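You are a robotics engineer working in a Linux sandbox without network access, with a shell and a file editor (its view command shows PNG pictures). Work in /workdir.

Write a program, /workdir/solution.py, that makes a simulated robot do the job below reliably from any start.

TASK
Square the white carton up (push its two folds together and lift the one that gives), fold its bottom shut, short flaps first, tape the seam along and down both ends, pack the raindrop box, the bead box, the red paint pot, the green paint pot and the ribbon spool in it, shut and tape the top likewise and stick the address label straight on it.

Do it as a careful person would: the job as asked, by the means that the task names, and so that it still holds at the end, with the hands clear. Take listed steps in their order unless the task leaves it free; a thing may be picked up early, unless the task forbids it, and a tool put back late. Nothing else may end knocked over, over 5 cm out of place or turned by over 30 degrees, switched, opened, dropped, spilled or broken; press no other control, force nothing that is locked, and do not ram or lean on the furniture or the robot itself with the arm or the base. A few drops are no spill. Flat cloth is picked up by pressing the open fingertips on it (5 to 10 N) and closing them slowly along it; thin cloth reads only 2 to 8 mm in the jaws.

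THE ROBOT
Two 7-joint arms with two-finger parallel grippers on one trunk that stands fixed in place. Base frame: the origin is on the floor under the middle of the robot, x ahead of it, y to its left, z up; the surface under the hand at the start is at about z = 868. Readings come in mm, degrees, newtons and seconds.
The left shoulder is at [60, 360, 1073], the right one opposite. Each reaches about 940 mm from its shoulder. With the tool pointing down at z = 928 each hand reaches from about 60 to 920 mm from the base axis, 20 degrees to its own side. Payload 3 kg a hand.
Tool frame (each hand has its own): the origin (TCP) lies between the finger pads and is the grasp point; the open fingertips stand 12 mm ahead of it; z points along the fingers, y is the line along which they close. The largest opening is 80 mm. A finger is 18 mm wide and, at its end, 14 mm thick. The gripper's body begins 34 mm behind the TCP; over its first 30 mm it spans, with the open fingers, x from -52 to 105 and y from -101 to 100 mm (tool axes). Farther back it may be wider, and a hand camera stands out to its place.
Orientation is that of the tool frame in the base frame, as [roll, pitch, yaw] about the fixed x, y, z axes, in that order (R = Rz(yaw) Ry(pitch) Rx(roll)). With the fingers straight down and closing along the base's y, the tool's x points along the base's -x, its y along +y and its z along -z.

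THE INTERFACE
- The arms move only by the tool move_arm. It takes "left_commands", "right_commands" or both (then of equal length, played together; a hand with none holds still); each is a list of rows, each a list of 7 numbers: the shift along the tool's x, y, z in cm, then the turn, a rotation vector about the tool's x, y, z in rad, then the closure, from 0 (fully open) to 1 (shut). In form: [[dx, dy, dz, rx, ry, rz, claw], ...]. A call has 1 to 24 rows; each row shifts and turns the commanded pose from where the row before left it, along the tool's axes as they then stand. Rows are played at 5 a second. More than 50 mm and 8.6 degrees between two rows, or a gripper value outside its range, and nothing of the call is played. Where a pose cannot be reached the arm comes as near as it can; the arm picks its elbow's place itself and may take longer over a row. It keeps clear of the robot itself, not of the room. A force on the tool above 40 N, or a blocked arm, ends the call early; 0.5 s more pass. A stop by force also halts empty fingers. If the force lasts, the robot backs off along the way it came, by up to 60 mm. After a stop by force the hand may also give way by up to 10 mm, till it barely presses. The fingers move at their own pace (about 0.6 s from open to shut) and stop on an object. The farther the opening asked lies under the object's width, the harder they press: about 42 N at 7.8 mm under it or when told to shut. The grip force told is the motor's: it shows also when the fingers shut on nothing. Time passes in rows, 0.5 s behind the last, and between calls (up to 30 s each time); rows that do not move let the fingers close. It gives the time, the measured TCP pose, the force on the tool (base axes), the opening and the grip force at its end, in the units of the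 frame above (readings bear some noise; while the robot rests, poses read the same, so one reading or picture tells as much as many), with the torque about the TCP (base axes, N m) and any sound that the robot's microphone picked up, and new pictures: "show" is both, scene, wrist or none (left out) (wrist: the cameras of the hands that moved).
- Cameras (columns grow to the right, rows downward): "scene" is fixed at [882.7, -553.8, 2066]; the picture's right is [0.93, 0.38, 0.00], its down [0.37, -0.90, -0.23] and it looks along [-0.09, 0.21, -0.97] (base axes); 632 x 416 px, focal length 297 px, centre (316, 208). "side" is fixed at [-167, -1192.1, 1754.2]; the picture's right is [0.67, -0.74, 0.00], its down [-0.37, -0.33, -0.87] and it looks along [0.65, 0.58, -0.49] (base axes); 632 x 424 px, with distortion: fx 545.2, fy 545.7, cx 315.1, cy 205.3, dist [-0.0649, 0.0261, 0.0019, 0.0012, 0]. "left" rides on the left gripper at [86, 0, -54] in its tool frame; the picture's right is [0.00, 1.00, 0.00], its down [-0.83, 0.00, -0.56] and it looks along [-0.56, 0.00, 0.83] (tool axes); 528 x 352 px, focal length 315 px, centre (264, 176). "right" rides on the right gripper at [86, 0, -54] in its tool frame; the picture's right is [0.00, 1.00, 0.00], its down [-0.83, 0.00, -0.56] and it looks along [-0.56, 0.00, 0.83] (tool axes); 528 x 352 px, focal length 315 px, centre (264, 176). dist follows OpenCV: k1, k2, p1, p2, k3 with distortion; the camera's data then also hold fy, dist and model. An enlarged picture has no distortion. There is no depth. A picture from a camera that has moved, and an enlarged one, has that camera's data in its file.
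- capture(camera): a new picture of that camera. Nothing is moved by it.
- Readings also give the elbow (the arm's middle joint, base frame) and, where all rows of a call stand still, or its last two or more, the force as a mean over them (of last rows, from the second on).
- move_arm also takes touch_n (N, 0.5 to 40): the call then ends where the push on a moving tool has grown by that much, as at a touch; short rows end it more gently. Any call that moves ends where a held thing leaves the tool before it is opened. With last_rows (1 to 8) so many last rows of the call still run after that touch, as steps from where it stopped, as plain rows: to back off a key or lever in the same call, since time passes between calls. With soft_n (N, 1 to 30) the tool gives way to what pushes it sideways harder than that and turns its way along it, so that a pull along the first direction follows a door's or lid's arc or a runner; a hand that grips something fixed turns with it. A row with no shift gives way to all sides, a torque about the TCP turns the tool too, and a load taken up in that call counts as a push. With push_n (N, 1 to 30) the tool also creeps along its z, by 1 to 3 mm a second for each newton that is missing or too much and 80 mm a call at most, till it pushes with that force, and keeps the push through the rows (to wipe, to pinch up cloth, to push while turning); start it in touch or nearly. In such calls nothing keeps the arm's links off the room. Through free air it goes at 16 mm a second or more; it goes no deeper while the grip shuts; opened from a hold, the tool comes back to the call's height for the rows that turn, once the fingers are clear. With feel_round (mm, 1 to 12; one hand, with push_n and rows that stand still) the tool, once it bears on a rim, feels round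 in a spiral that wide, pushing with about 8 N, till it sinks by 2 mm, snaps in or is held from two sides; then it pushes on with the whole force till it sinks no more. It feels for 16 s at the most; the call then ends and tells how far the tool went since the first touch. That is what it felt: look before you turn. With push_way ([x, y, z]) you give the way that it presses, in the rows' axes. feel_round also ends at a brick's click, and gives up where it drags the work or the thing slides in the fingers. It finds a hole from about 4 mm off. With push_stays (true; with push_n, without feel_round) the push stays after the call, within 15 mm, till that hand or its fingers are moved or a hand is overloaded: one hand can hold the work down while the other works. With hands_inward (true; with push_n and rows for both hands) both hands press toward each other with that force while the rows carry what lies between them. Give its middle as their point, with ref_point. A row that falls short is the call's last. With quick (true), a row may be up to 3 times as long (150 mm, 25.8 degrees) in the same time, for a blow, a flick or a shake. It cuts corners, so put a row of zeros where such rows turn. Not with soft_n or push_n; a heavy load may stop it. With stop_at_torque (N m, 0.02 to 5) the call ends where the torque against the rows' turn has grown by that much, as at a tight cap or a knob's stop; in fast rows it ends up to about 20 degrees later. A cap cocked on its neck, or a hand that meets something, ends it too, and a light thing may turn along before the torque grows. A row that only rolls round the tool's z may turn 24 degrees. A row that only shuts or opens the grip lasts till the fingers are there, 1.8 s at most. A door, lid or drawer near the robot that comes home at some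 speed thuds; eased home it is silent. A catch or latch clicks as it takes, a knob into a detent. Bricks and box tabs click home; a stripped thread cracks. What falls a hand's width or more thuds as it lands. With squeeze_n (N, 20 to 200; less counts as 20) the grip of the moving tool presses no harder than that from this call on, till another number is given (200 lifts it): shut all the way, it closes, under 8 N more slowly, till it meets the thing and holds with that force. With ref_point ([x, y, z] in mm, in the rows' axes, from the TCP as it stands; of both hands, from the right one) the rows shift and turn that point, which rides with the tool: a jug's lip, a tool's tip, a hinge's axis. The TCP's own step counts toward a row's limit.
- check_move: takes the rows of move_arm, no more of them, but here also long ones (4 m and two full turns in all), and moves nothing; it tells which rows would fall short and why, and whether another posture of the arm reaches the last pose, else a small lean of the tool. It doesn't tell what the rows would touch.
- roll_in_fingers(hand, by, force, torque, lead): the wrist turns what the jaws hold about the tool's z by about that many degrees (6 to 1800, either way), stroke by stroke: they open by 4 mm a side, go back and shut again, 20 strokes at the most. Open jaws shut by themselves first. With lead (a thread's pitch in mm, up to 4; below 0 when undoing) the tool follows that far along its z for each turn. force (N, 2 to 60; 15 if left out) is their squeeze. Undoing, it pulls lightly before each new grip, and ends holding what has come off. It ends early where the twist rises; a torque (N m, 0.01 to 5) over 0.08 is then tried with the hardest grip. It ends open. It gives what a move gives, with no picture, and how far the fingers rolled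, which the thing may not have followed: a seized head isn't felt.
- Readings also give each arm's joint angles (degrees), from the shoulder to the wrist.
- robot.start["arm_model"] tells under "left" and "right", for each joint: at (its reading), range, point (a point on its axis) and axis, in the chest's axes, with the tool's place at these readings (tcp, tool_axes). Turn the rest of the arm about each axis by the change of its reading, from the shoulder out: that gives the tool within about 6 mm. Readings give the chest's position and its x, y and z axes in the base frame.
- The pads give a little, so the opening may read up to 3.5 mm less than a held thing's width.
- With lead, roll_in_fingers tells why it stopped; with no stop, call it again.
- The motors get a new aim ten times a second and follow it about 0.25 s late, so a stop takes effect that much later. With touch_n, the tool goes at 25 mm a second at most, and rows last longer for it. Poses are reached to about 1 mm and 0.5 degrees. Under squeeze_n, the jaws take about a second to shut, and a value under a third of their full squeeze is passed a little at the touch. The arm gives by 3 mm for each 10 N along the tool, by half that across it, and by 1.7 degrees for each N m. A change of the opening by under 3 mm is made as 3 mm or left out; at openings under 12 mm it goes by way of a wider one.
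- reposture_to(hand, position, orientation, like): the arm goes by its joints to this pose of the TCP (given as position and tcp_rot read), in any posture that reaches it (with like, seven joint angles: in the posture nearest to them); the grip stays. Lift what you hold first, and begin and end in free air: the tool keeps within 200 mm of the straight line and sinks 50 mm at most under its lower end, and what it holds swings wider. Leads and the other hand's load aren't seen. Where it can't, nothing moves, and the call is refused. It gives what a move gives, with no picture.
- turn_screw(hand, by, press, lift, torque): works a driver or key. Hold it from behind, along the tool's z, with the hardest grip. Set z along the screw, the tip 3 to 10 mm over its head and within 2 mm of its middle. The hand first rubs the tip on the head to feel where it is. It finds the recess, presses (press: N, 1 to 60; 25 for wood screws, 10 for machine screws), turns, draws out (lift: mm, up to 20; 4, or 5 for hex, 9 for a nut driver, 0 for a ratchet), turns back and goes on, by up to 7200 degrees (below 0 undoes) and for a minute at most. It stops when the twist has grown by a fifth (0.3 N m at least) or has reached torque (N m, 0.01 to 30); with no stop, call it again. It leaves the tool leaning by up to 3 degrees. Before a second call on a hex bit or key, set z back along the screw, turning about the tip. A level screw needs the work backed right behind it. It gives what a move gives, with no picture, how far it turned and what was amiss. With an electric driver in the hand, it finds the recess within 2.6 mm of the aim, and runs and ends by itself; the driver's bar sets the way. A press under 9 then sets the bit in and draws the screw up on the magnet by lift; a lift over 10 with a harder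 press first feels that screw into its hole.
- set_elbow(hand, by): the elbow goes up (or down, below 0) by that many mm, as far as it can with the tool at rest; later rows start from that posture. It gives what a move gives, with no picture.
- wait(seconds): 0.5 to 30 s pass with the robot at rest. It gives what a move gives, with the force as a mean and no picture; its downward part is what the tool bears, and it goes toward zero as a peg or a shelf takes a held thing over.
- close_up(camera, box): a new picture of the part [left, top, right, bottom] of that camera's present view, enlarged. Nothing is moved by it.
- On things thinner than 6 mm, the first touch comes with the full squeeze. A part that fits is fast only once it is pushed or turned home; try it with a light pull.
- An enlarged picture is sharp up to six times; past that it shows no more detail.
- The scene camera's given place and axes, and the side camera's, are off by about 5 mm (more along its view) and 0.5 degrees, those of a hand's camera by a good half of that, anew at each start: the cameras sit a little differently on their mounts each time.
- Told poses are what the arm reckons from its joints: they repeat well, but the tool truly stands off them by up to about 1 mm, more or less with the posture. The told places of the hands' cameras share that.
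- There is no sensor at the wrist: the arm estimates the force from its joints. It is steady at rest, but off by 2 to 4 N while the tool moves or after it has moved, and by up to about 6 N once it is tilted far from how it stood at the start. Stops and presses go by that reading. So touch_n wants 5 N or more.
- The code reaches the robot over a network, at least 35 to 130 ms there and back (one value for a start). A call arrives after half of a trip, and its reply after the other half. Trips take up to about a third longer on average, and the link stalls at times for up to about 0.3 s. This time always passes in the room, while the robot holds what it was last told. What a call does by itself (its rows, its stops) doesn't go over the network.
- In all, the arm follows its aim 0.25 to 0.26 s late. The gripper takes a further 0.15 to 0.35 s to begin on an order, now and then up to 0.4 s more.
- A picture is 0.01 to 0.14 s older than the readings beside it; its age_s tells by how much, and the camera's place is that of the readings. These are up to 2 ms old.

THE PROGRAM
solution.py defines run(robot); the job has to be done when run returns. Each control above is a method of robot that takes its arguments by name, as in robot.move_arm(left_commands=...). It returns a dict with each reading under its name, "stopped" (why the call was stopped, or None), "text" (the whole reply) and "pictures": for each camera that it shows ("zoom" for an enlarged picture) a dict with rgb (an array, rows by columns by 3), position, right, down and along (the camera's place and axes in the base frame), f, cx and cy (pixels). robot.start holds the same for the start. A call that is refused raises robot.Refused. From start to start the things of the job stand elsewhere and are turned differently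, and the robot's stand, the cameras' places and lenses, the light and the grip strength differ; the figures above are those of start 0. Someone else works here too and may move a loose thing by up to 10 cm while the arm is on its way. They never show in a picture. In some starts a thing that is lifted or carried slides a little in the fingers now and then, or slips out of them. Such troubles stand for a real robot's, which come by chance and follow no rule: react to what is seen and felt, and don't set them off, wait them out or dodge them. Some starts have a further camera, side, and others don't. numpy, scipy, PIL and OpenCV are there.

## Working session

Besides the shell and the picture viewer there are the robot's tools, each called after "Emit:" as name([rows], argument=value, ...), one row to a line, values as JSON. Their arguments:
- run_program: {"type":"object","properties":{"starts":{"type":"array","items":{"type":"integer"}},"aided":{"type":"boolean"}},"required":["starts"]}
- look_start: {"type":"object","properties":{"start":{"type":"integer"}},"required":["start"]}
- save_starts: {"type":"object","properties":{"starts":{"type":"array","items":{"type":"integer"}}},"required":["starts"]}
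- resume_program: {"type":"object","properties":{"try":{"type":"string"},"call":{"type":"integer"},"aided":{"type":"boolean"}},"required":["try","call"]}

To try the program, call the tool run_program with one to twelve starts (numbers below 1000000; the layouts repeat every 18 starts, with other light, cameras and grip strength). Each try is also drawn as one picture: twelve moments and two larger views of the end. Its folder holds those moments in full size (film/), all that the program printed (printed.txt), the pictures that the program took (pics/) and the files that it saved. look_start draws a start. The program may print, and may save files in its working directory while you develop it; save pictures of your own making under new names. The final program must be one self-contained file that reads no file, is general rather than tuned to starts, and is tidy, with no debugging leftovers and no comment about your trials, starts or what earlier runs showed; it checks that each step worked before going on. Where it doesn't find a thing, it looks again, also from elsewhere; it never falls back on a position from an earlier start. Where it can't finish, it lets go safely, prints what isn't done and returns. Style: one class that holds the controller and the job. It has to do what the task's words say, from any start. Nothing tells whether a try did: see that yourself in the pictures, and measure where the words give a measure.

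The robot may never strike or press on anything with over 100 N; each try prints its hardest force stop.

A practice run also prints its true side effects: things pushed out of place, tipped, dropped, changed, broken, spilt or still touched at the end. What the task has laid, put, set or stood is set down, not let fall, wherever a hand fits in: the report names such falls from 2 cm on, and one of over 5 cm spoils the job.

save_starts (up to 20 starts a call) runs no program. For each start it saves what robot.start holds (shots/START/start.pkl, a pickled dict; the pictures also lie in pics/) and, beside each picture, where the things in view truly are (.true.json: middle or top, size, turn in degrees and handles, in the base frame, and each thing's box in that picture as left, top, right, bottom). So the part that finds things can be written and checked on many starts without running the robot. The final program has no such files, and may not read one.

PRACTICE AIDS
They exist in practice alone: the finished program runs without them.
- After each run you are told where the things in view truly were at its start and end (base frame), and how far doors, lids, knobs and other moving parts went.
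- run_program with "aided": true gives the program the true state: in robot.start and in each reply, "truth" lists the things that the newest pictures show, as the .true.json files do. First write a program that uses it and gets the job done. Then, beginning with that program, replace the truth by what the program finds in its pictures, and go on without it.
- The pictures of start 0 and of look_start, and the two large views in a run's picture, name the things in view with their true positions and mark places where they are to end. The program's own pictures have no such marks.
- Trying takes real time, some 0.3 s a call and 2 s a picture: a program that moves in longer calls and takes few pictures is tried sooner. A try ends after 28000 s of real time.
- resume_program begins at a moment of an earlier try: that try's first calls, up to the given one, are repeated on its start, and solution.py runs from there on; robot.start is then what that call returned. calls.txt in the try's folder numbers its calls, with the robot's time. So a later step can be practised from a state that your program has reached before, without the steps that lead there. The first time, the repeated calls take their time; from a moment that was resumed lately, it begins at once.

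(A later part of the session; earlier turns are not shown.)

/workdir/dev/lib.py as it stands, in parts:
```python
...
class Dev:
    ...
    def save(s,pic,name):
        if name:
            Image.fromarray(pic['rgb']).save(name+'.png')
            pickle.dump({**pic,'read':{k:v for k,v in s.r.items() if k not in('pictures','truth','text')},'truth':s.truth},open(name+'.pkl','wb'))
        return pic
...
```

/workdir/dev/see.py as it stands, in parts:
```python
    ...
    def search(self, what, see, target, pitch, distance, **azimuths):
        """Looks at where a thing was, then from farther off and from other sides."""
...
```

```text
truly, at the end (base frame, mm): white carton middle [559.0, -103.0, 1014.0], turned -168.0 degrees; raindrop box middle [557.0, 61.0, 884.0], turned 0.0 degrees; white carton inside top [579.0, -203.0, 1054.0], turned -168.0 degrees; bead box middle [668.0, 90.0, 885.0], turned -113.0 degrees; red paint pot middle [470.0, 150.0, 890.0], turned -138.0 degrees; green paint pot middle [614.0, 173.0, 890.0], turned 144.0 degrees; ribbon spool middle [464.0, 60.0, 881.0], turned 22.0 degrees; address label middle [786.0, -31.0, 943.0], turned -118.0 degrees; white carton back bottom flap middle [589.0, -264.0, 1091.0], turned to 52.8 degrees (shut 90.0, open 0.0); white carton right bottom flap middle [513.0, -217.0, 1058.0], turned to 88.5 degrees (shut 90.0, open 0.0); white carton right wall middle [464.0, -227.0, 1014.0], turned to 89.1 degrees (shut 90.0, open 0.0); white carton back wall middle [597.0, -303.0, 1014.0], turned to 90.9 degrees (shut 90.0, open 0.0); white carton right top flap middle [463.0, -227.0, 922.0], turned to -0.0 degrees (shut 90.0, open 0.0); white carton front bottom flap middle [567.0, -143.0, 1091.0],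 turned to 52.5 degrees (shut 90.0, open 0.0); white carton back top flap middle [597.0, -302.0, 918.0], turned to 1.2 degrees (shut 90.0, open 0.0); open cardboard box middle [717.0, 528.0, 988.0], turned -87.0 degrees
truly, parts that move: white carton back wall turns from 90 (shut) to 0 (open) degrees: 178 at the start, 75.8 to 178 on the way, 90.9 at the end; white carton back bottom flap turns from 90 (shut) to 0 (open) degrees: 0 at the start, -23 to 90.2 on the way, 52.8 at the end; white carton right wall turns from 90 (shut) to 0 (open) degrees: 2 at the start, 2 to 104.2 on the way, 89.1 at the end; white carton right bottom flap turns from 90 (shut) to 0 (open) degrees: -0 at the start, -0.5 to 106.2 on the way, 88.5 at the end; white carton left wall turns from 90 (shut) to 0 (open) degrees: 2 at the start, 2 to 104.2 on the way, 89.1 at the end; white carton left bottom flap turns from 90 (shut) to 0 (open) degrees: 0 at the start, 0 to 107.8 on the way, 88.5 at the end; white carton front bottom flap turns from 90 (shut) to 0 (open) degrees: 0 at the start, -22.3 to 90.2 on the way, 52.5 at the end; white carton left top flap turns from 90 (shut) to 0 (open) degrees: 0 at the start, 0 to 0 on the way, 0 at the end
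Setback: stopped in row 8 (right hand): the held thing left the tool; the commanded pose is now the measured one
Setback: could not get at the tape gun
Not done: tape its bottom; turn it over; pack the raindrop box; pack the bead box; pack the red paint pot; pack the green paint pot; pack the ribbon spool; fold its top shut; tape its top; stick the label on

start 15027: the program ran to its end; ended at 1493 s after 954 calls; force stops 0; side effects: none; picture: runs/146_start15027/film.png
truly, at the start (base frame, mm): white carton middle [659.0, -176.0, 870.0], turned -90.0 degrees; raindrop box middle [560.0, 39.0, 884.0], turned -80.0 degrees; white carton inside top [619.0, -176.0, 971.0], turned -90.0 degrees; bead box middle [550.0, 170.0, 885.0], turned -34.0 degrees; red paint pot middle [541.0, 258.0, 890.0], turned 60.0 degrees; green paint pot middle [674.0, 215.0, 890.0], turned 97.0 degrees; ribbon spool middle [746.0, 258.0, 881.0], turned 1.0 degrees; address label middle [772.0, 88.0, 943.0], turned -104.0 degrees; white carton back bottom flap middle [563.0, -376.0, 881.0], turned to 0.0 degrees (shut 90.0, open 0.0); white carton left bottom flap middle [566.0, -161.0, 877.0], turned to 0.0 degrees (shut 90.0, open 0.0); white carton front bottom flap middle [563.0, -176.0, 870.0], turned to 0.0 degrees (shut 90.0, open 0.0); white carton right bottom flap middle [567.0, -391.0, 873.0], turned to -0.0 degrees (shut 90.0, open 0.0); white carton back wall middle [660.0, -376.0, 881.0], turned to 178.0 degrees (shut 90.0, open 0.0); white carton left wall middle [659.0, -161.0, 877.0], turned to 2.0 degrees (shut 90.0, open 0.0); white carton back top flap middle [756.0, -375.0, 881.0], turned to 0.0 degrees (shut 90.0, open 0.0); white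 carton left top flap middle [751.0, -160.0, 877.0], turned to 0.0 degrees (shut 90.0, open 0.0)
truly, at the end (base frame, mm): white carton middle [565.0, -24.0, 915.0], turned 16.0 degrees; raindrop box middle [613.0, -174.0, 891.0], turned -164.0 degrees; white carton inside top [593.0, -122.0, 876.0], turned 16.0 degrees; bead box middle [577.0, -47.0, 893.0], turned 106.0 degrees; red paint pot middle [617.0, -102.0, 898.0], turned -13.0 degrees; green paint pot middle [567.0, -115.0, 898.0], turned -112.0 degrees; ribbon spool middle [607.0, -157.0, 920.0], turned -104.0 degrees; address label middle [578.0, -70.0, 963.0], turned -74.0 degrees
truly, parts that move: white carton back bottom flap turns from 90 (shut) to 0 (open) degrees: 0 at the start, -24.2 to 90.2 on the way, 90 at the end; white carton left bottom flap turns from 90 (shut) to 0 (open) degrees: 0 at the start, 0 to 106.9 on the way, 89.8 at the end; white carton front bottom flap turns from 90 (shut) to 0 (open) degrees: 0 at the start, -24.1 to 90.2 on the way, 90 at the end; white carton right bottom flap turns from 90 (shut) to 0 (open) degrees: -0 at the start, -0 to 106.4 on the way, 89.8 at the end; white carton back wall turns from 90 (shut) to 0 (open) degrees: 178 at the start, 75 to 178 on the way, 91.4 at the end; white carton left wall turns from 90 (shut) to 0 (open) degrees: 2 at the start, 2 to 105 on the way, 88.6 at the end; white carton back top flap turns from 90 (shut) to 0 (open) degrees: 0 at the start, -17.8 to 90.2 on the way, 89.7 at the end; white carton left top flap turns from 90 (shut) to 0 (open) degrees: 0 at the start, 0 to 103.2 on the way, 89.8 at the end
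Setback: the red paint pot slipped out
The carton is packed, taped and labelled.

start 15029: the program ran to its end; ended at 1397 s after 889 calls; force stops 0; side effects: none; picture: runs/146_start15029/film.png
truly, at the start (base frame, mm): white carton middle [610.0, -80.0, 870.0], turned -90.0 degrees; raindrop box middle [645.0, 97.0, 884.0], turned 3.0 degrees; white carton inside top [570.0, -80.0, 971.0], turned -90.0 degrees; bead box middle [632.0, 287.0, 885.0], turned 33.0 degrees; red paint pot middle [499.0, 150.0, 890.0], turned -123.0 degrees; green paint pot middle [492.0, 313.0, 890.0], turned 19.0 degrees; ribbon spool middle [479.0, 242.0, 881.0], turned -117.0 degrees; address label middle [758.0, 150.0, 943.0], turned -90.0 degrees; white carton left bottom flap middle [518.0, -65.0, 877.0], turned to 0.0 degrees (shut 90.0, open 0.0); white carton front bottom flap middle [514.0, -80.0, 870.0], turned to 0.0 degrees (shut 90.0, open 0.0); white carton back bottom flap middle [514.0, -280.0, 881.0], turned to 0.0 degrees (shut 90.0, open 0.0); white carton left wall middle [610.0, -65.0, 877.0], turned to 2.0 degrees (shut 90.0, open 0.0); white carton right bottom flap middle [518.0, -295.0, 873.0], turned to -0.0 degrees (shut 90.0, open 0.0); white carton back wall middle [610.0, -280.0, 881.0], turned to 178.0 degrees (shut 90.0, open 0.0); white carton right wall middle [610.0, -295.0, 873.0], turned to 2.0 degrees (shut 90.0, open 0.0); label feeder middle [781.0, 150.0, 905.0], turned -90.0 degrees
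truly, at the end (base frame, mm): white carton middle [553.0, 13.0, 915.0], turned 16.0 degrees; raindrop box middle [595.0, -139.0, 891.0], turned 15.0 degrees; white carton inside top [580.0, -85.0, 876.0], turned 16.0 degrees; bead box middle [560.0, -15.0, 893.0], turned 106.0 degrees; red paint pot middle [603.0, -67.0, 898.0], turned -24.0 degrees; green paint pot middle [554.0, -82.0, 898.0], turned 120.0 degrees; ribbon spool middle [592.0, -123.0, 920.0], turned 168.0 degrees; address label middle [567.0, -36.0, 963.0], turned -74.0 degrees; red tape gun middle [624.0, -519.0, 897.0], turned 10.0 degrees
truly, parts that move: white carton left bottom flap turns from 90 (shut) to 0 (open) degrees: 0 at the start, 0 to 107.3 on the way, 89.8 at the end; white carton front bottom flap turns from 90 (shut) to 0 (open) degrees: 0 at the start, -21.9 to 90.2 on the way, 90 at the end; white carton back bottom flap turns from 90 (shut) to 0 (open) degrees: 0 at the start, -23 to 90.3 on the way, 90 at the end; white carton left wall turns from 90 (shut) to 0 (open) degrees: 2 at the start, 2 to 103.1 on the way, 89.8 at the end; white carton right bottom flap turns from 90 (shut) to 0 (open) degrees: -0 at the start, -0.6 to 105.6 on the way, 89.8 at the end; white carton back wall turns from 90 (shut) to 0 (open) degrees: 178 at the start, 76.9 to 178 on the way, 90.2 at the end; white carton right wall turns from 90 (shut) to 0 (open) degrees: 2 at the start, 2 to 103.1 on the way, 89.8 at the end; white carton left top flap turns from 90 (shut) to 0 (open) degrees: 0 at the start, 0 to 103.1 on the way, 89.8 at the end
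The carton is packed, taped and labelled.
```

```bash
cd /workdir; cmp solution.py dev/bak/solution_146.py && echo same; ls runs | grep ^146; cat dev/chk2.py; cat runs/146_start15026/printed.txt | tail -30; ls runs/146_start15026 runs/146_start15026/pics | tail -30
```

```text
same
146_start15013
146_start15014
146_start15016
146_start15017
146_start15018
146_start15020
146_start15022
146_start15024
146_start15025
146_start15026
146_start15027
146_start15029
# unaided runs: for each taping: near end + top, far end; last: label
import sys,glob,os,numpy as np
from PIL import Image,ImageDraw
runs=[x for a in sys.argv[1:] for x in sorted(glob.glob(f'/workdir/runs/{a}*'))]
rows=[]
for r in runs:
    P=sorted((int(os.path.basename(f).split('_')[0]),os.path.basename(f)[:-4].split('_')[1],f) for f in glob.glob(r+'/pics/*.png'))
    pairs=[i for i in range(1,len(P)) if P[i][1]=='right' and P[i-1][1]=='left' and P[i][0]==P[i-1][0]+1]
    after=[i for i in pairs if i>6 and all(P[j][1]=='right' for j in range(i-5,i-1)) and i+2<len(P) and P[i+1][1]=='right' and P[i+2][1]=='right']
    t=[]
    def tile(i,box):
        im=Image.open(P[i][2]).convert('RGB').crop(box).resize((230,230),Image.LANCZOS)
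        ImageDraw.Draw(im).text((2,2),r[-4:]+' '+str(P[i][0]),fill=(255,255,0)); t.append(im)
    for i in (after[:1]+after[-1:]):
        tile(i,(150,0,400,250)); tile(i+1,(130,0,400,270))
    tile(pairs[-1]-1,(140,0,390,250)); tile(pairs[-1],(150,0,400,250))
    rows.append(t); print(r,[P[i][0] for i in after])
W=Image.new('RGB',(230*6,230*len(rows)))
for y,t in enumerate(rows):
    for x,im in enumerate(t): W.paste(im,(230*x,230*y))
W.save('/workdir/pics/s.png')
Setback: stopped in row 8 (right hand): the held thing left the tool; the commanded pose is now the measured one
Setback: could not get at the tape gun
Not done: tape its bottom; turn it over; pack the raindrop box; pack the bead box; pack the red paint pot; pack the green paint pot; pack the ribbon spool; fold its top shut; tape its top; stick the label on
395_right.json
395_right.png
397_right.json
397_right.png
399_right.json
399_right.png
403_right.json
403_right.png
405_right.json
405_right.png
416_right.json
416_right.png
418_right.json
418_right.png
429_right.json
429_right.png
431_right.json
431_right.png
442_right.json
442_right.png
444_right.json
444_right.png
454_right.json
454_right.png
456_right.json
456_right.png
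459_right.json
459_right.png
462_right.json
462_right.png
```

```bash
cd /workdir; ls runs/146_start15026 runs/146_start15026/film; cat runs/146_start15026/calls.txt | cut -c1-170 | sed -n 215,423p | head -220
```

```text
runs/146_start15026:
calls.txt
film
film.png
pics
printed.txt
solution.py

runs/146_start15026/film:
00_0s.png
01_30s.png
02_68s.png
03_96s.png
04_121s.png
05_173s.png
06_219s.png
07_307s.png
08_384s.png
09_481s.png
10_662s.png
11_724s.png
215 351.6 s move_arm
216 352.7 s move_arm
217 355.1 s move_arm
218 357.8 s reposture_to
219 358.9 s move_arm
220 364.4 s move_arm
221 368.1 s move_arm
222 368.2 s capture
223 368.4 s capture
224 372.0 s move_arm
225 375.1 s move_arm
226 376.5 s move_arm
227 377.4 s move_arm
228 378.2 s move_arm
229 379.1 s move_arm
230 380.0 s move_arm
231 380.8 s move_arm
232 381.6 s move_arm
233 382.5 s move_arm
234 383.3 s move_arm
235 384.2 s move_arm
236 385.0 s move_arm
237 386.1 s move_arm
238 387.0 s move_arm
239 387.8 s move_arm
240 389.1 s move_arm
241 390.6 s move_arm
242 392.0 s move_arm
243 393.5 s move_arm
244 394.5 s move_arm
245 395.6 s move_arm
246 396.4 s move_arm
247 397.2 s move_arm
248 398.3 s move_arm
249 400.9 s move_arm
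250 403.0 s move_arm
251 403.8 s move_arm
252 404.7 s move_arm
253 405.6 s move_arm
254 406.4 s move_arm
255 407.2 s move_arm
256 408.1 s move_arm
257 408.9 s move_arm
258 409.8 s move_arm
259 410.6 s move_arm
260 411.5 s move_arm
261 412.3 s move_arm
262 413.2 s move_arm
263 414.0 s move_arm
264 415.3 s move_arm
265 416.7 s move_arm
266 418.2 s move_arm
267 419.7 s move_arm
268 420.7 s move_arm
269 421.8 s move_arm
270 422.6 s move_arm
271 423.5 s move_arm
272 424.5 s move_arm
273 427.2 s move_arm
274 429.1 s move_arm
275 431.9 s move_arm
276 436.9 s move_arm
277 438.6 s move_arm
278 439.8 s move_arm
279 441.1 s move_arm
280 442.3 s move_arm
281 443.6 s move_arm
282 446.6 s move_arm
283 447.9 s move_arm
284 449.1 s move_arm
285 454.0 s move_arm
286 455.6 s move_arm
287 456.9 s move_arm
288 458.2 s move_arm
289 459.4 s move_arm
290 460.5 s move_arm
291 461.5 s move_arm
292 474.2 s wait
293 477.8 s move_arm
294 481.2 s move_arm
295 482.6 s reposture_to
296 486.3 s move_arm
297 486.4 s capture
298 486.6 s capture
299 489.5 s move_arm
300 492.9 s move_arm
301 493.0 s capture
302 496.4 s move_arm
303 499.2 s move_arm
304 501.7 s move_arm
305 503.0 s move_arm
306 504.2 s move_arm
307 505.4 s move_arm
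308 506.2 s move_arm
309 507.1 s move_arm
310 507.9 s move_arm
311 508.8 s move_arm
312 509.6 s move_arm
313 510.4 s move_arm
314 511.3 s move_arm
315 512.1 s move_arm
316 513.0 s move_arm
317 513.9 s move_arm
318 515.1 s move_arm
319 515.2 s capture
320 517.6 s reposture_to
321 519.6 s move_arm
322 519.8 s capture
323 523.2 s move_arm
324 524.8 s move_arm
325 526.5 s move_arm
326 528.3 s move_arm
327 528.4 s capture
328 533.1 s move_arm
329 535.2 s move_arm
330 535.3 s capture
331 538.1 s move_arm
332 540.8 s move_arm
333 541.8 s move_arm
334 546.7 s move_arm
335 548.3 s reposture_to
336 550.0 s reposture_to
337 553.6 s move_arm
338 553.8 s capture
339 554.0 s capture
340 557.0 s move_arm
341 561.2 s move_arm
342 561.3 s capture
343 561.5 s capture
344 564.5 s move_arm
345 567.9 s move_arm
346 568.0 s capture
347 572.0 s move_arm
348 572.1 s capture
349 574.0 s move_arm
350 574.1 s capture
351 575.9 s move_arm
352 576.0 s capture
353 578.4 s move_arm
354 578.6 s capture
355 582.6 s move_arm
356 585.4 s reposture_to
357 587.2 s move_arm
358 587.3 s capture
359 589.2 s move_arm
360 589.4 s capture
361 595.5 s move_arm
362 597.2 s move_arm
363 599.2 s move_arm
364 600.7 s move_arm
365 602.5 s move_arm
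366 608.0 s move_arm
367 609.0 s move_arm
368 610.8 s reposture_to
369 612.7 s move_arm
370 612.8 s capture
371 614.7 s move_arm
372 614.8 s capture
373 621.0 s move_arm
374 622.6 s move_arm
375 624.7 s move_arm
376 625.9 s move_arm
377 627.8 s move_arm
378 633.2 s move_arm
379 634.3 s move_arm
380 636.1 s reposture_to
381 637.9 s move_arm
382 638.1 s capture
383 640.0 s move_arm
384 640.1 s capture
385 645.6 s move_arm
386 647.3 s move_arm
387 649.4 s move_arm
388 650.6 s move_arm
389 652.5 s move_arm
390 658.0 s move_arm
391 658.8 s move_arm
392 660.5 s reposture_to
393 662.4 s move_arm
394 662.6 s capture
395 664.5 s move_arm
396 664.6 s capture
397 670.8 s move_arm
398 672.4 s move_arm
399 674.5 s move_arm
400 675.9 s move_arm
401 677.7 s move_arm
402 683.2 s move_arm
403 684.0 s move_arm
404 685.8 s reposture_to
405 687.7 s move_arm
406 688.0 s capture
407 689.9 s move_arm
408 690.0 s capture
409 693.3 s move_arm
410 695.9 s move_arm
411 696.0 s capture
412 697.9 s move_arm
413 698.1 s capture
414 704.3 s move_arm
415 705.9 s move_arm
416 708.0 s move_arm
417 709.4 s move_arm
418 711.4 s move_arm
419 713.8 s move_arm
420 715.1 s move_arm
421 720.5 s move_arm
422 721.5 s move_arm
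423 723.4 s reposture_to
```

View /workdir/runs/146_start15026/film.png

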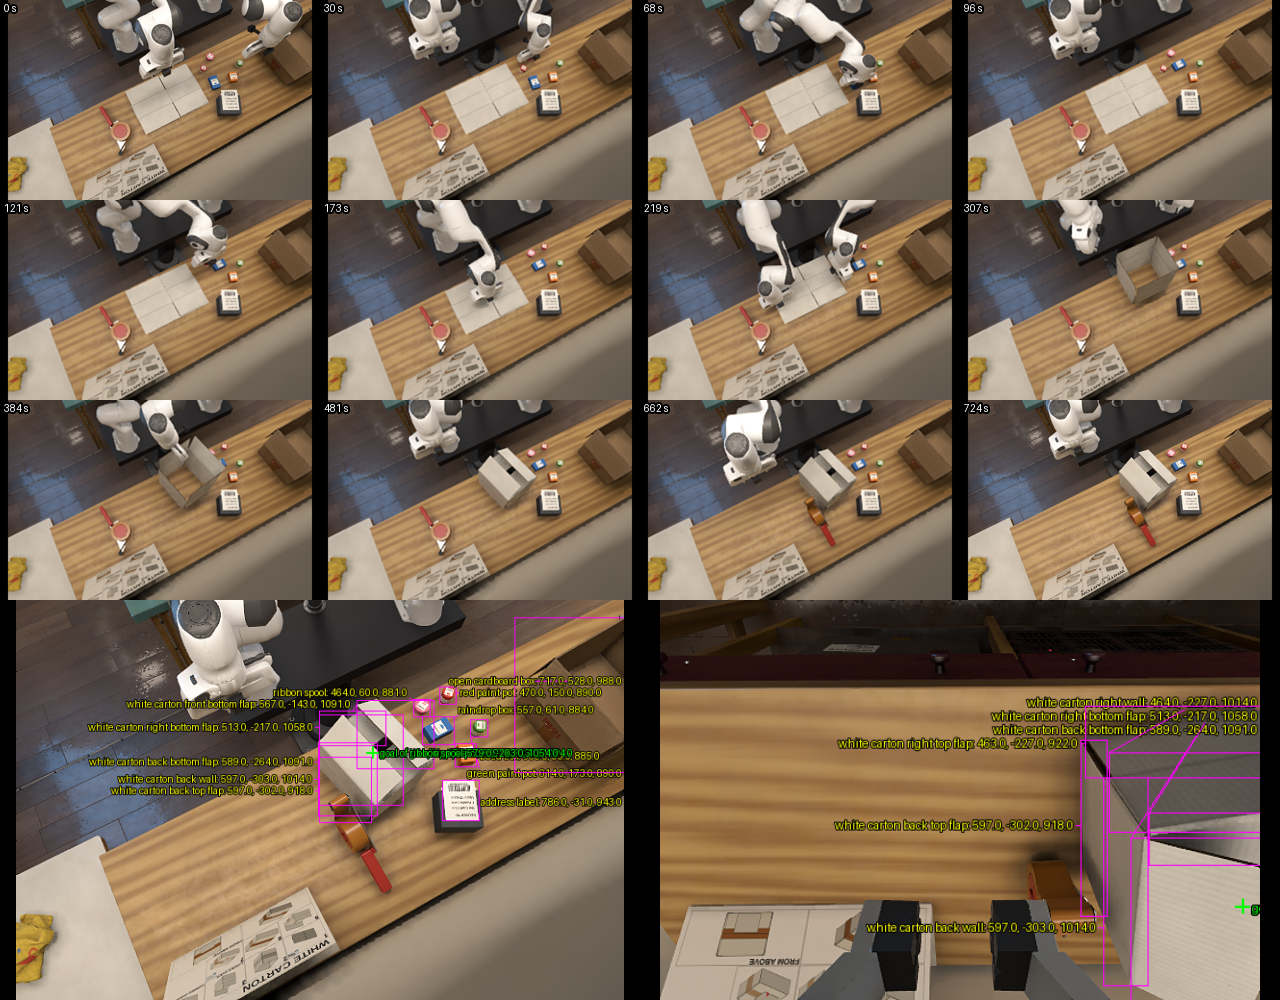

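```bash
cd /workdir; python3 - <<'E'
from PIL import Image
import glob
r='runs/146_start15026/'
fs=sorted(glob.glob(r+'pics/*'))
names=[f for f in fs if f.endswith('png')]
print([n.split('/')[-1] for n in names][-24:])
ims=[Image.open(r+'film/11_724s.png').convert('RGB').crop((250,130,450,330)).resize((528,528),Image.LANCZOS).crop((0,90,528,442))]
for n in names[-22:-8]:
    ims.append(Image.open(n).convert('RGB'))
W=Image.new('RGB',(3*440,5*293))
for i,im in enumerate(ims[:15]):
    W.paste(im.resize((440,293)),(440*(i%3),293*(i//3)))
W.save('pics/s2.png')
E
cd dev; python3 chk2.py 146_start15013 146_start15014 146_start15016 146_start15017 146_start15018 146_start15020
```

```text
['365_right.png', '370_right.png', '374_right.png', '382_left.png', '383_right.png', '386_left.png', '387_right.png', '391_right.png', '393_right.png', '395_right.png', '397_right.png', '399_right.png', '403_right.png', '405_right.png', '416_right.png', '418_right.png', '429_right.png', '431_right.png', '442_right.png', '444_right.png', '454_right.png', '456_right.png', '459_right.png', '462_right.png']
/workdir/runs/146_start15013 [442, 920]
/workdir/runs/146_start15014 [436, 930]
/workdir/runs/146_start15016 [474, 989]
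/workdir/runs/146_start15017 [470, 962]
/workdir/runs/146_start15018 [435, 892]
/workdir/runs/146_start15020 [452, 942]
```

View /workdir/pics/s2.png

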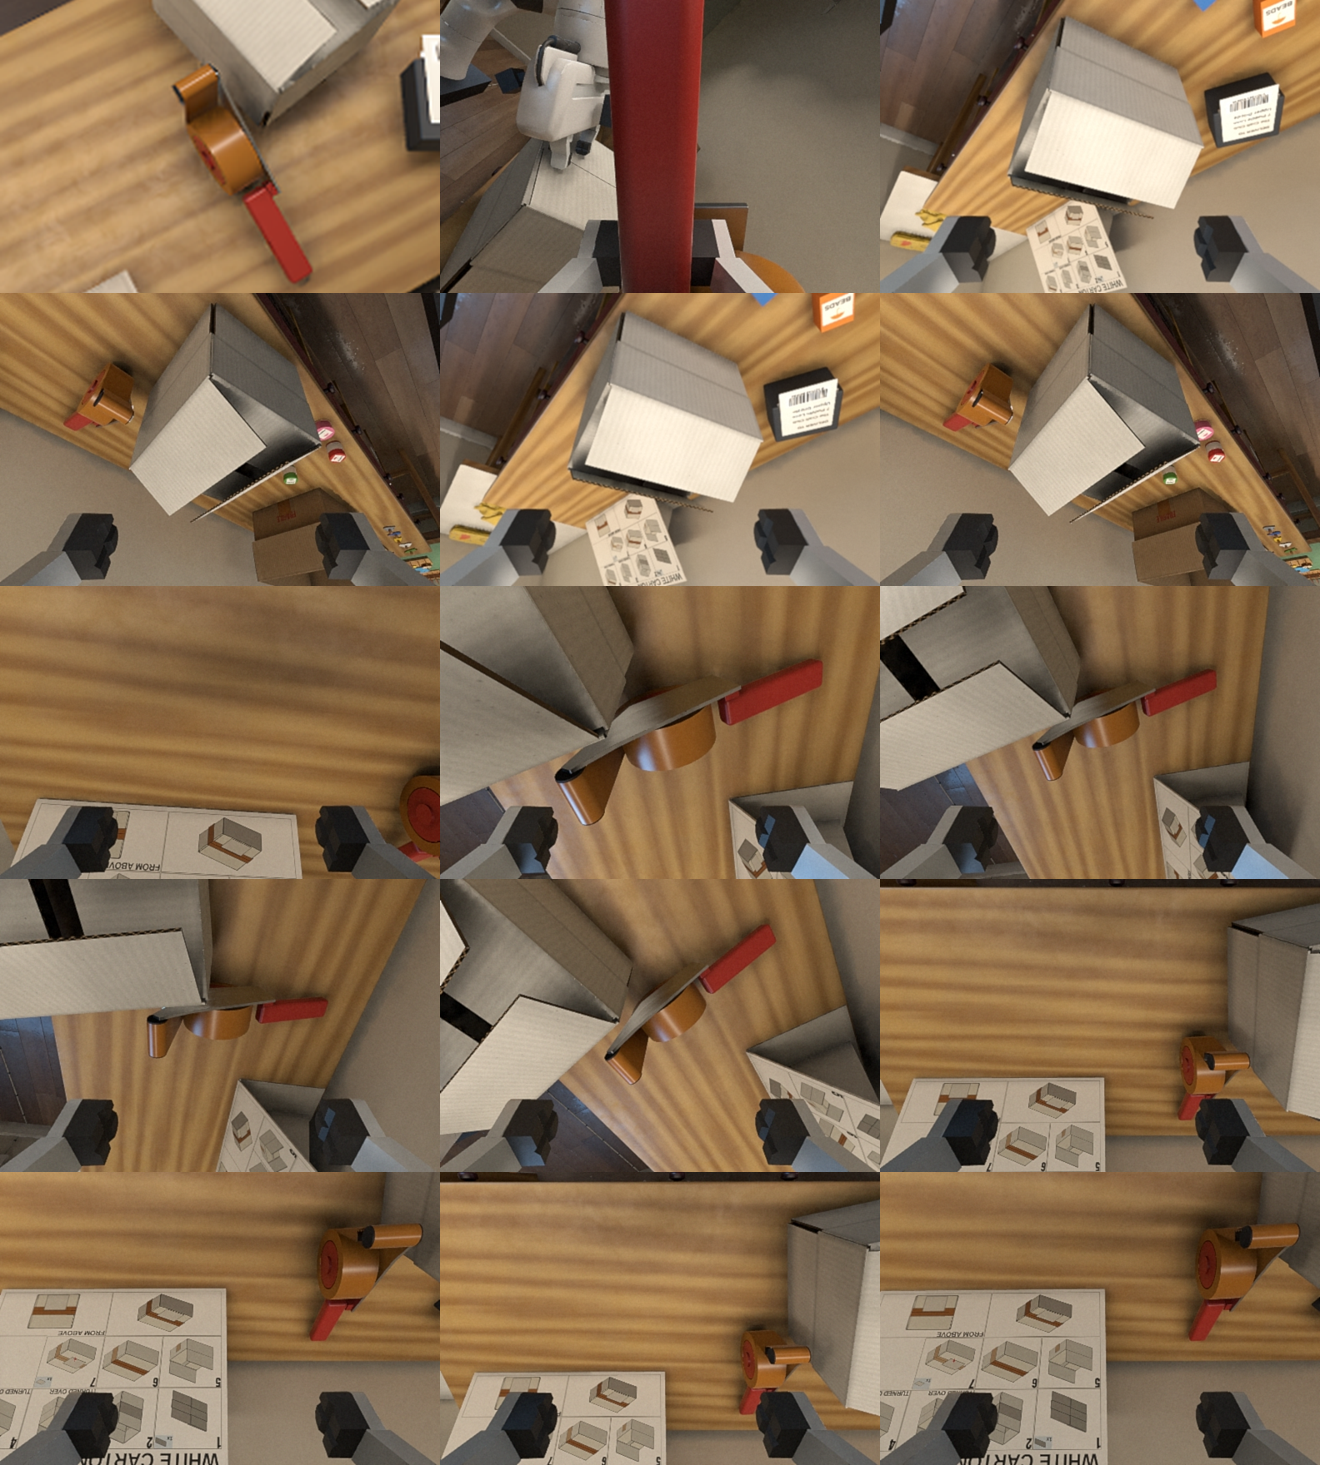

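View /workdir/pics/s.png

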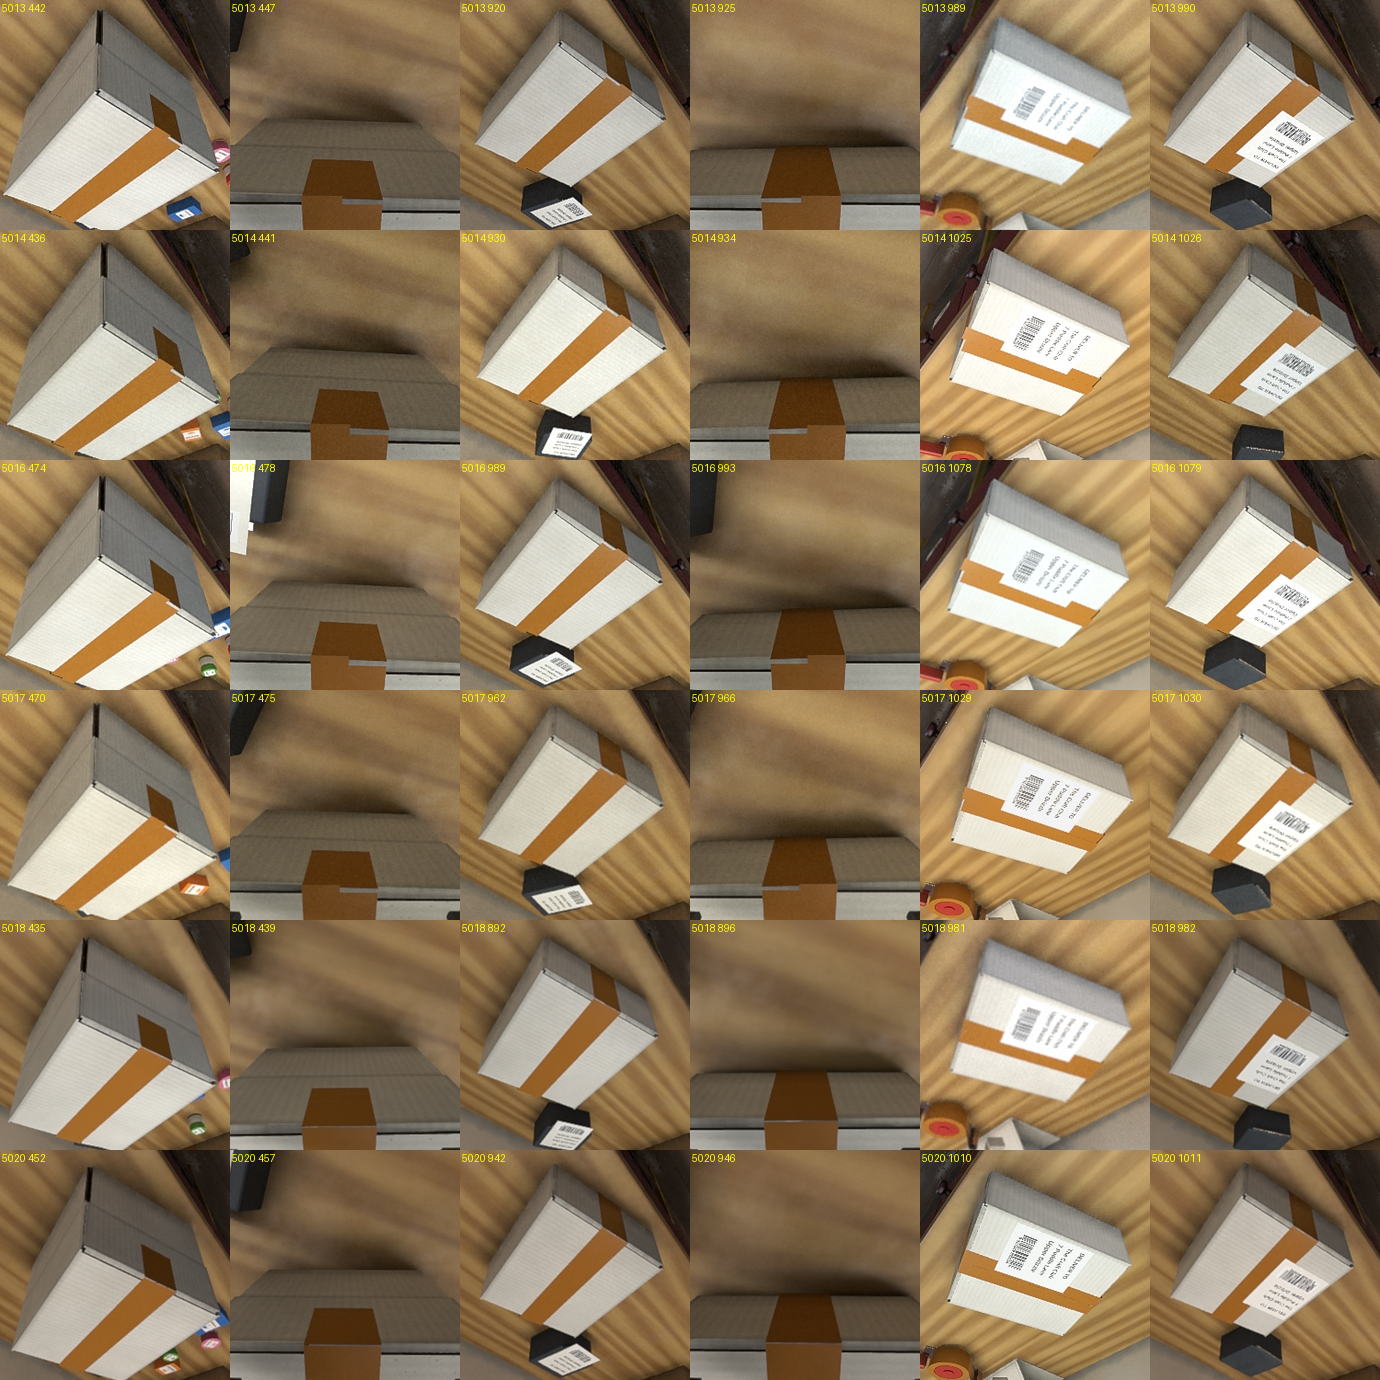

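```bash
cd /workdir/dev; python3 chk2.py 146_start15022 146_start15024 146_start15025 146_start15027 146_start15029; cd ..; cat runs/146_start15016/printed.txt; ls runs/146_start15016/pics/*.png | sed 's/.*\///' | awk -F_ '$1>520 && $1<900' | tr '\n' ' '
```

```text
/workdir/runs/146_start15022 [469, 932]
/workdir/runs/146_start15024 [487, 961]
/workdir/runs/146_start15025 [469, 959]
/workdir/runs/146_start15027 [453, 949]
/workdir/runs/146_start15029 [431, 888]
Setback: the red paint pot slipped out
The carton is packed, taped and labelled.
550_left.png 551_right.png 555_left.png 557_left.png 559_left.png 561_left.png 563_left.png 566_left.png 567_right.png 592_left.png 593_right.png 597_left.png 618_left.png 637_left.png 640_left.png 660_left.png 663_left.png 671_left.png 674_left.png 677_left.png 682_left.png 683_right.png 688_left.png 692_left.png 711_left.png 716_left.png 735_left.png 738_left.png 758_left.png 762_left.png 763_right.png 789_left.png 790_right.png 870_left.png 871_right.png 874_right.png 892_right.png 895_right.png 
```

View /workdir/pics/s.png

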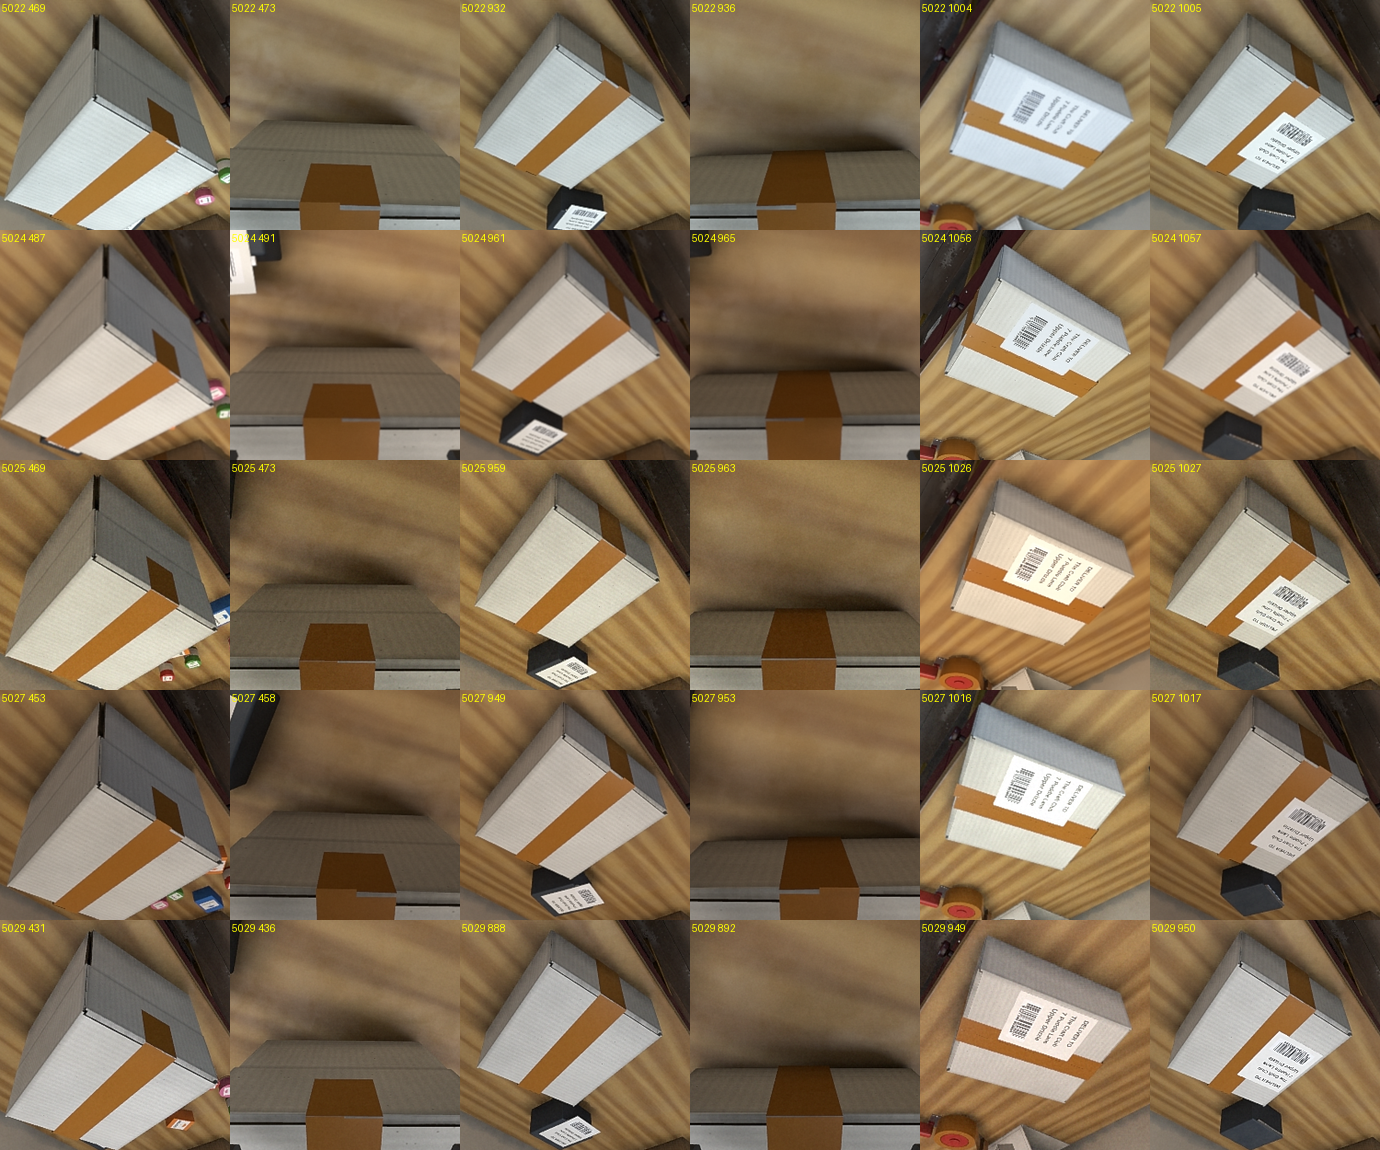

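View /workdir/runs/146_start15016/film.png

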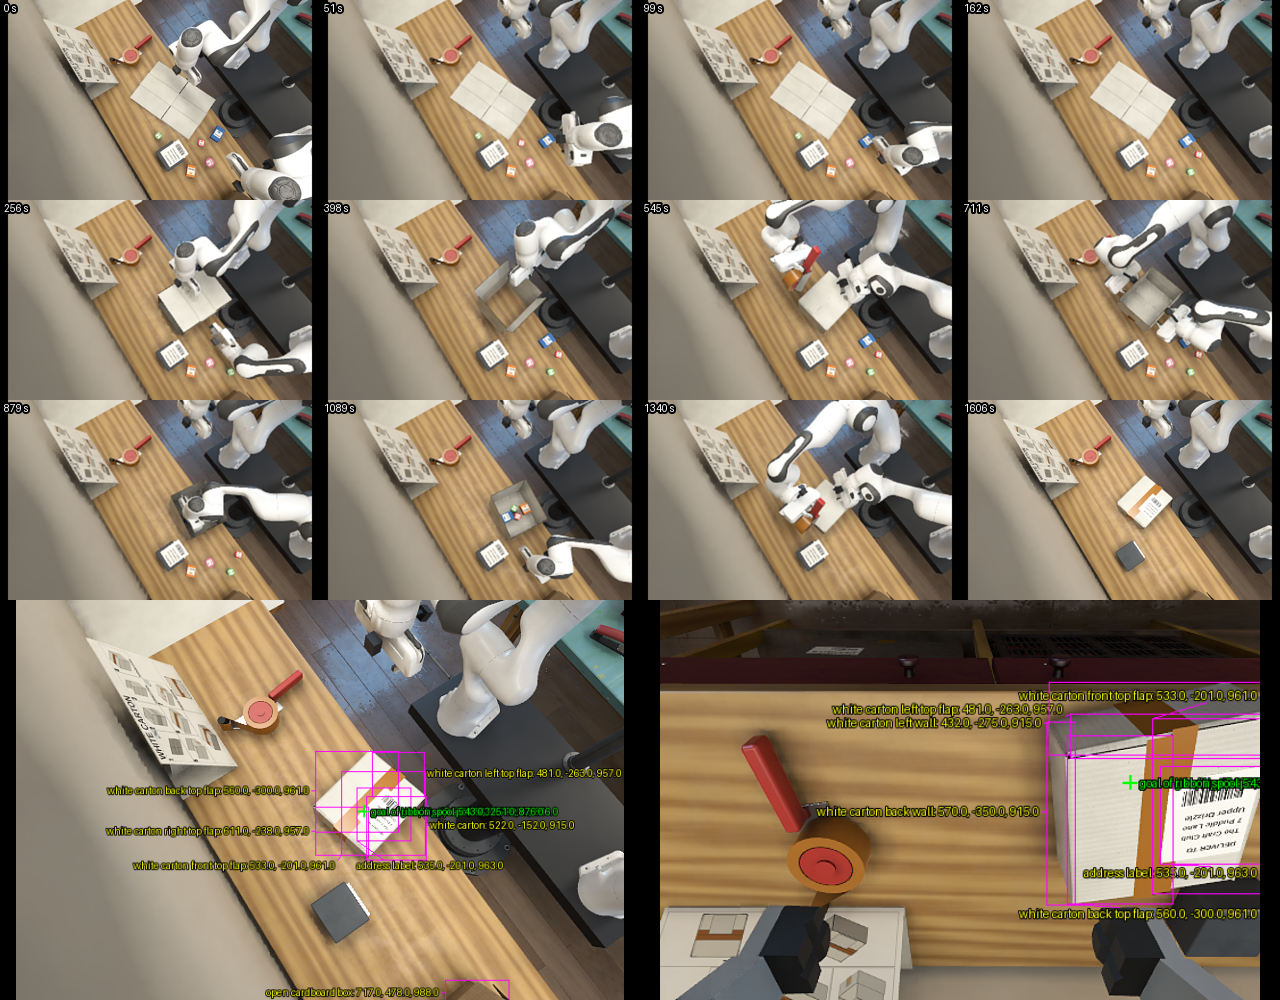

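```bash
cd /workdir/dev; grep -n "def .*gun" job.py job2.py see.py head.py; python3 - <<'E'
import re
s=open('job.py').read()
for name in ['find_gun','rescue_gun','hoist_gun','take_gun']:
    m=re.search(r'\n    def '+name+r'\(.*?(?=\n    def |\Z)',s,re.S)
    print(m.group(0))
s=open('see.py').read()
for name in ['see_fallen_gun','see_gun']:
    m=re.search(r'\n    def '+name+r'\(.*?(?=\n    def |\Z)',s,re.S)
    print(m.group(0) if m else name)
E
cat body12.txt; cat tdrag.py
```

```text
job.py:597:    def take_gun(self):
job.py:621:    def rescue_gun(self):
job.py:639:    def hoist_gun(self, place, upturned):
job.py:660:    def check_gun(self):
job.py:666:    def gun_tipping(self, place):
job.py:760:    def lay_gun(self, way):
job.py:768:    def tidy_gun(self, home):
see.py:88:    def gun_shape(self, p, upturned=False):
see.py:117:    def see_gun(self, views):
see.py:126:    def see_fallen_gun(self, views):
see.py:340:    def find_gun(self):
    me.mount = {'left': vec(-2.044, 0.952, 3.444), 'right': vec(-0.562, 2.727, -5.837)}
    me.cast = {'left': vec(185.864, 150.293, 99.036), 'right': vec(144.467, 111.942, 74.266)}
    me.wood = {'left': vec(198.831, 169.998, 119.269), 'right': vec(149.533, 125.061, 84.669)}
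    me.edge = 370.0
    me.left_end = 324.0
    me.flat = (vec(555.855, -241.572, 868.000), 1.7334481085456166)
    me.gun = (vec(568.732, -633.799, 897.000), 15.051455345837883)
    me.label = (vec(729.768, 11.220, 943.000), -16.800252453891744)
    me.station = (vec(546.000, -200.000, 868.000), 13.0)
    me.packing = (vec(505.000, -200.000, 868.000), 78.125)
    me.squaring = (vec(470.000, -157.517, 868.000), 0.0)
    me.carton = (vec(544.215, -198.184, 868.000), 14.401353607326433)
    me.top = 93.8
    me.flaps = AJAR
    np.set_printoptions(precision=0, suppress=True)
    plain = me.move
    def logged(*a, **k):
        out = plain(*a, **k)
        if not out: print(me.reply["time_s"], out, (me.reply["stopped"] or "")[:70], me.pose("right")[0], me.force("right"), me.width("right"))
        return out
    me.move = logged
    fallen = me.see_fallen_gun
    def seen(views):
        out = fallen(views); print(me.reply["time_s"], "seen", out); return out
    me.see_fallen_gun = seen
    home = me.gun
    me.find_carton()
    print(me.attempt(me.find_gun), me.gun, me.reply["time_s"])
    print(me.attempt(me.tape, lambda: me.tidy_gun(home)), me.gun, me.reply["time_s"])
import sys
src=''.join(open(f).read() for f in ('head.py','job.py','job2.py','see.py'))
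src+='''

def run(robot):
    me = Packer(robot)
'''+open(sys.argv[1]).read()
open('../solution.py','w').write(src)Traceback (most recent call last):
  File "<stdin>", line 5, in <module>
AttributeError: 'NoneType' object has no attribute 'group'
```

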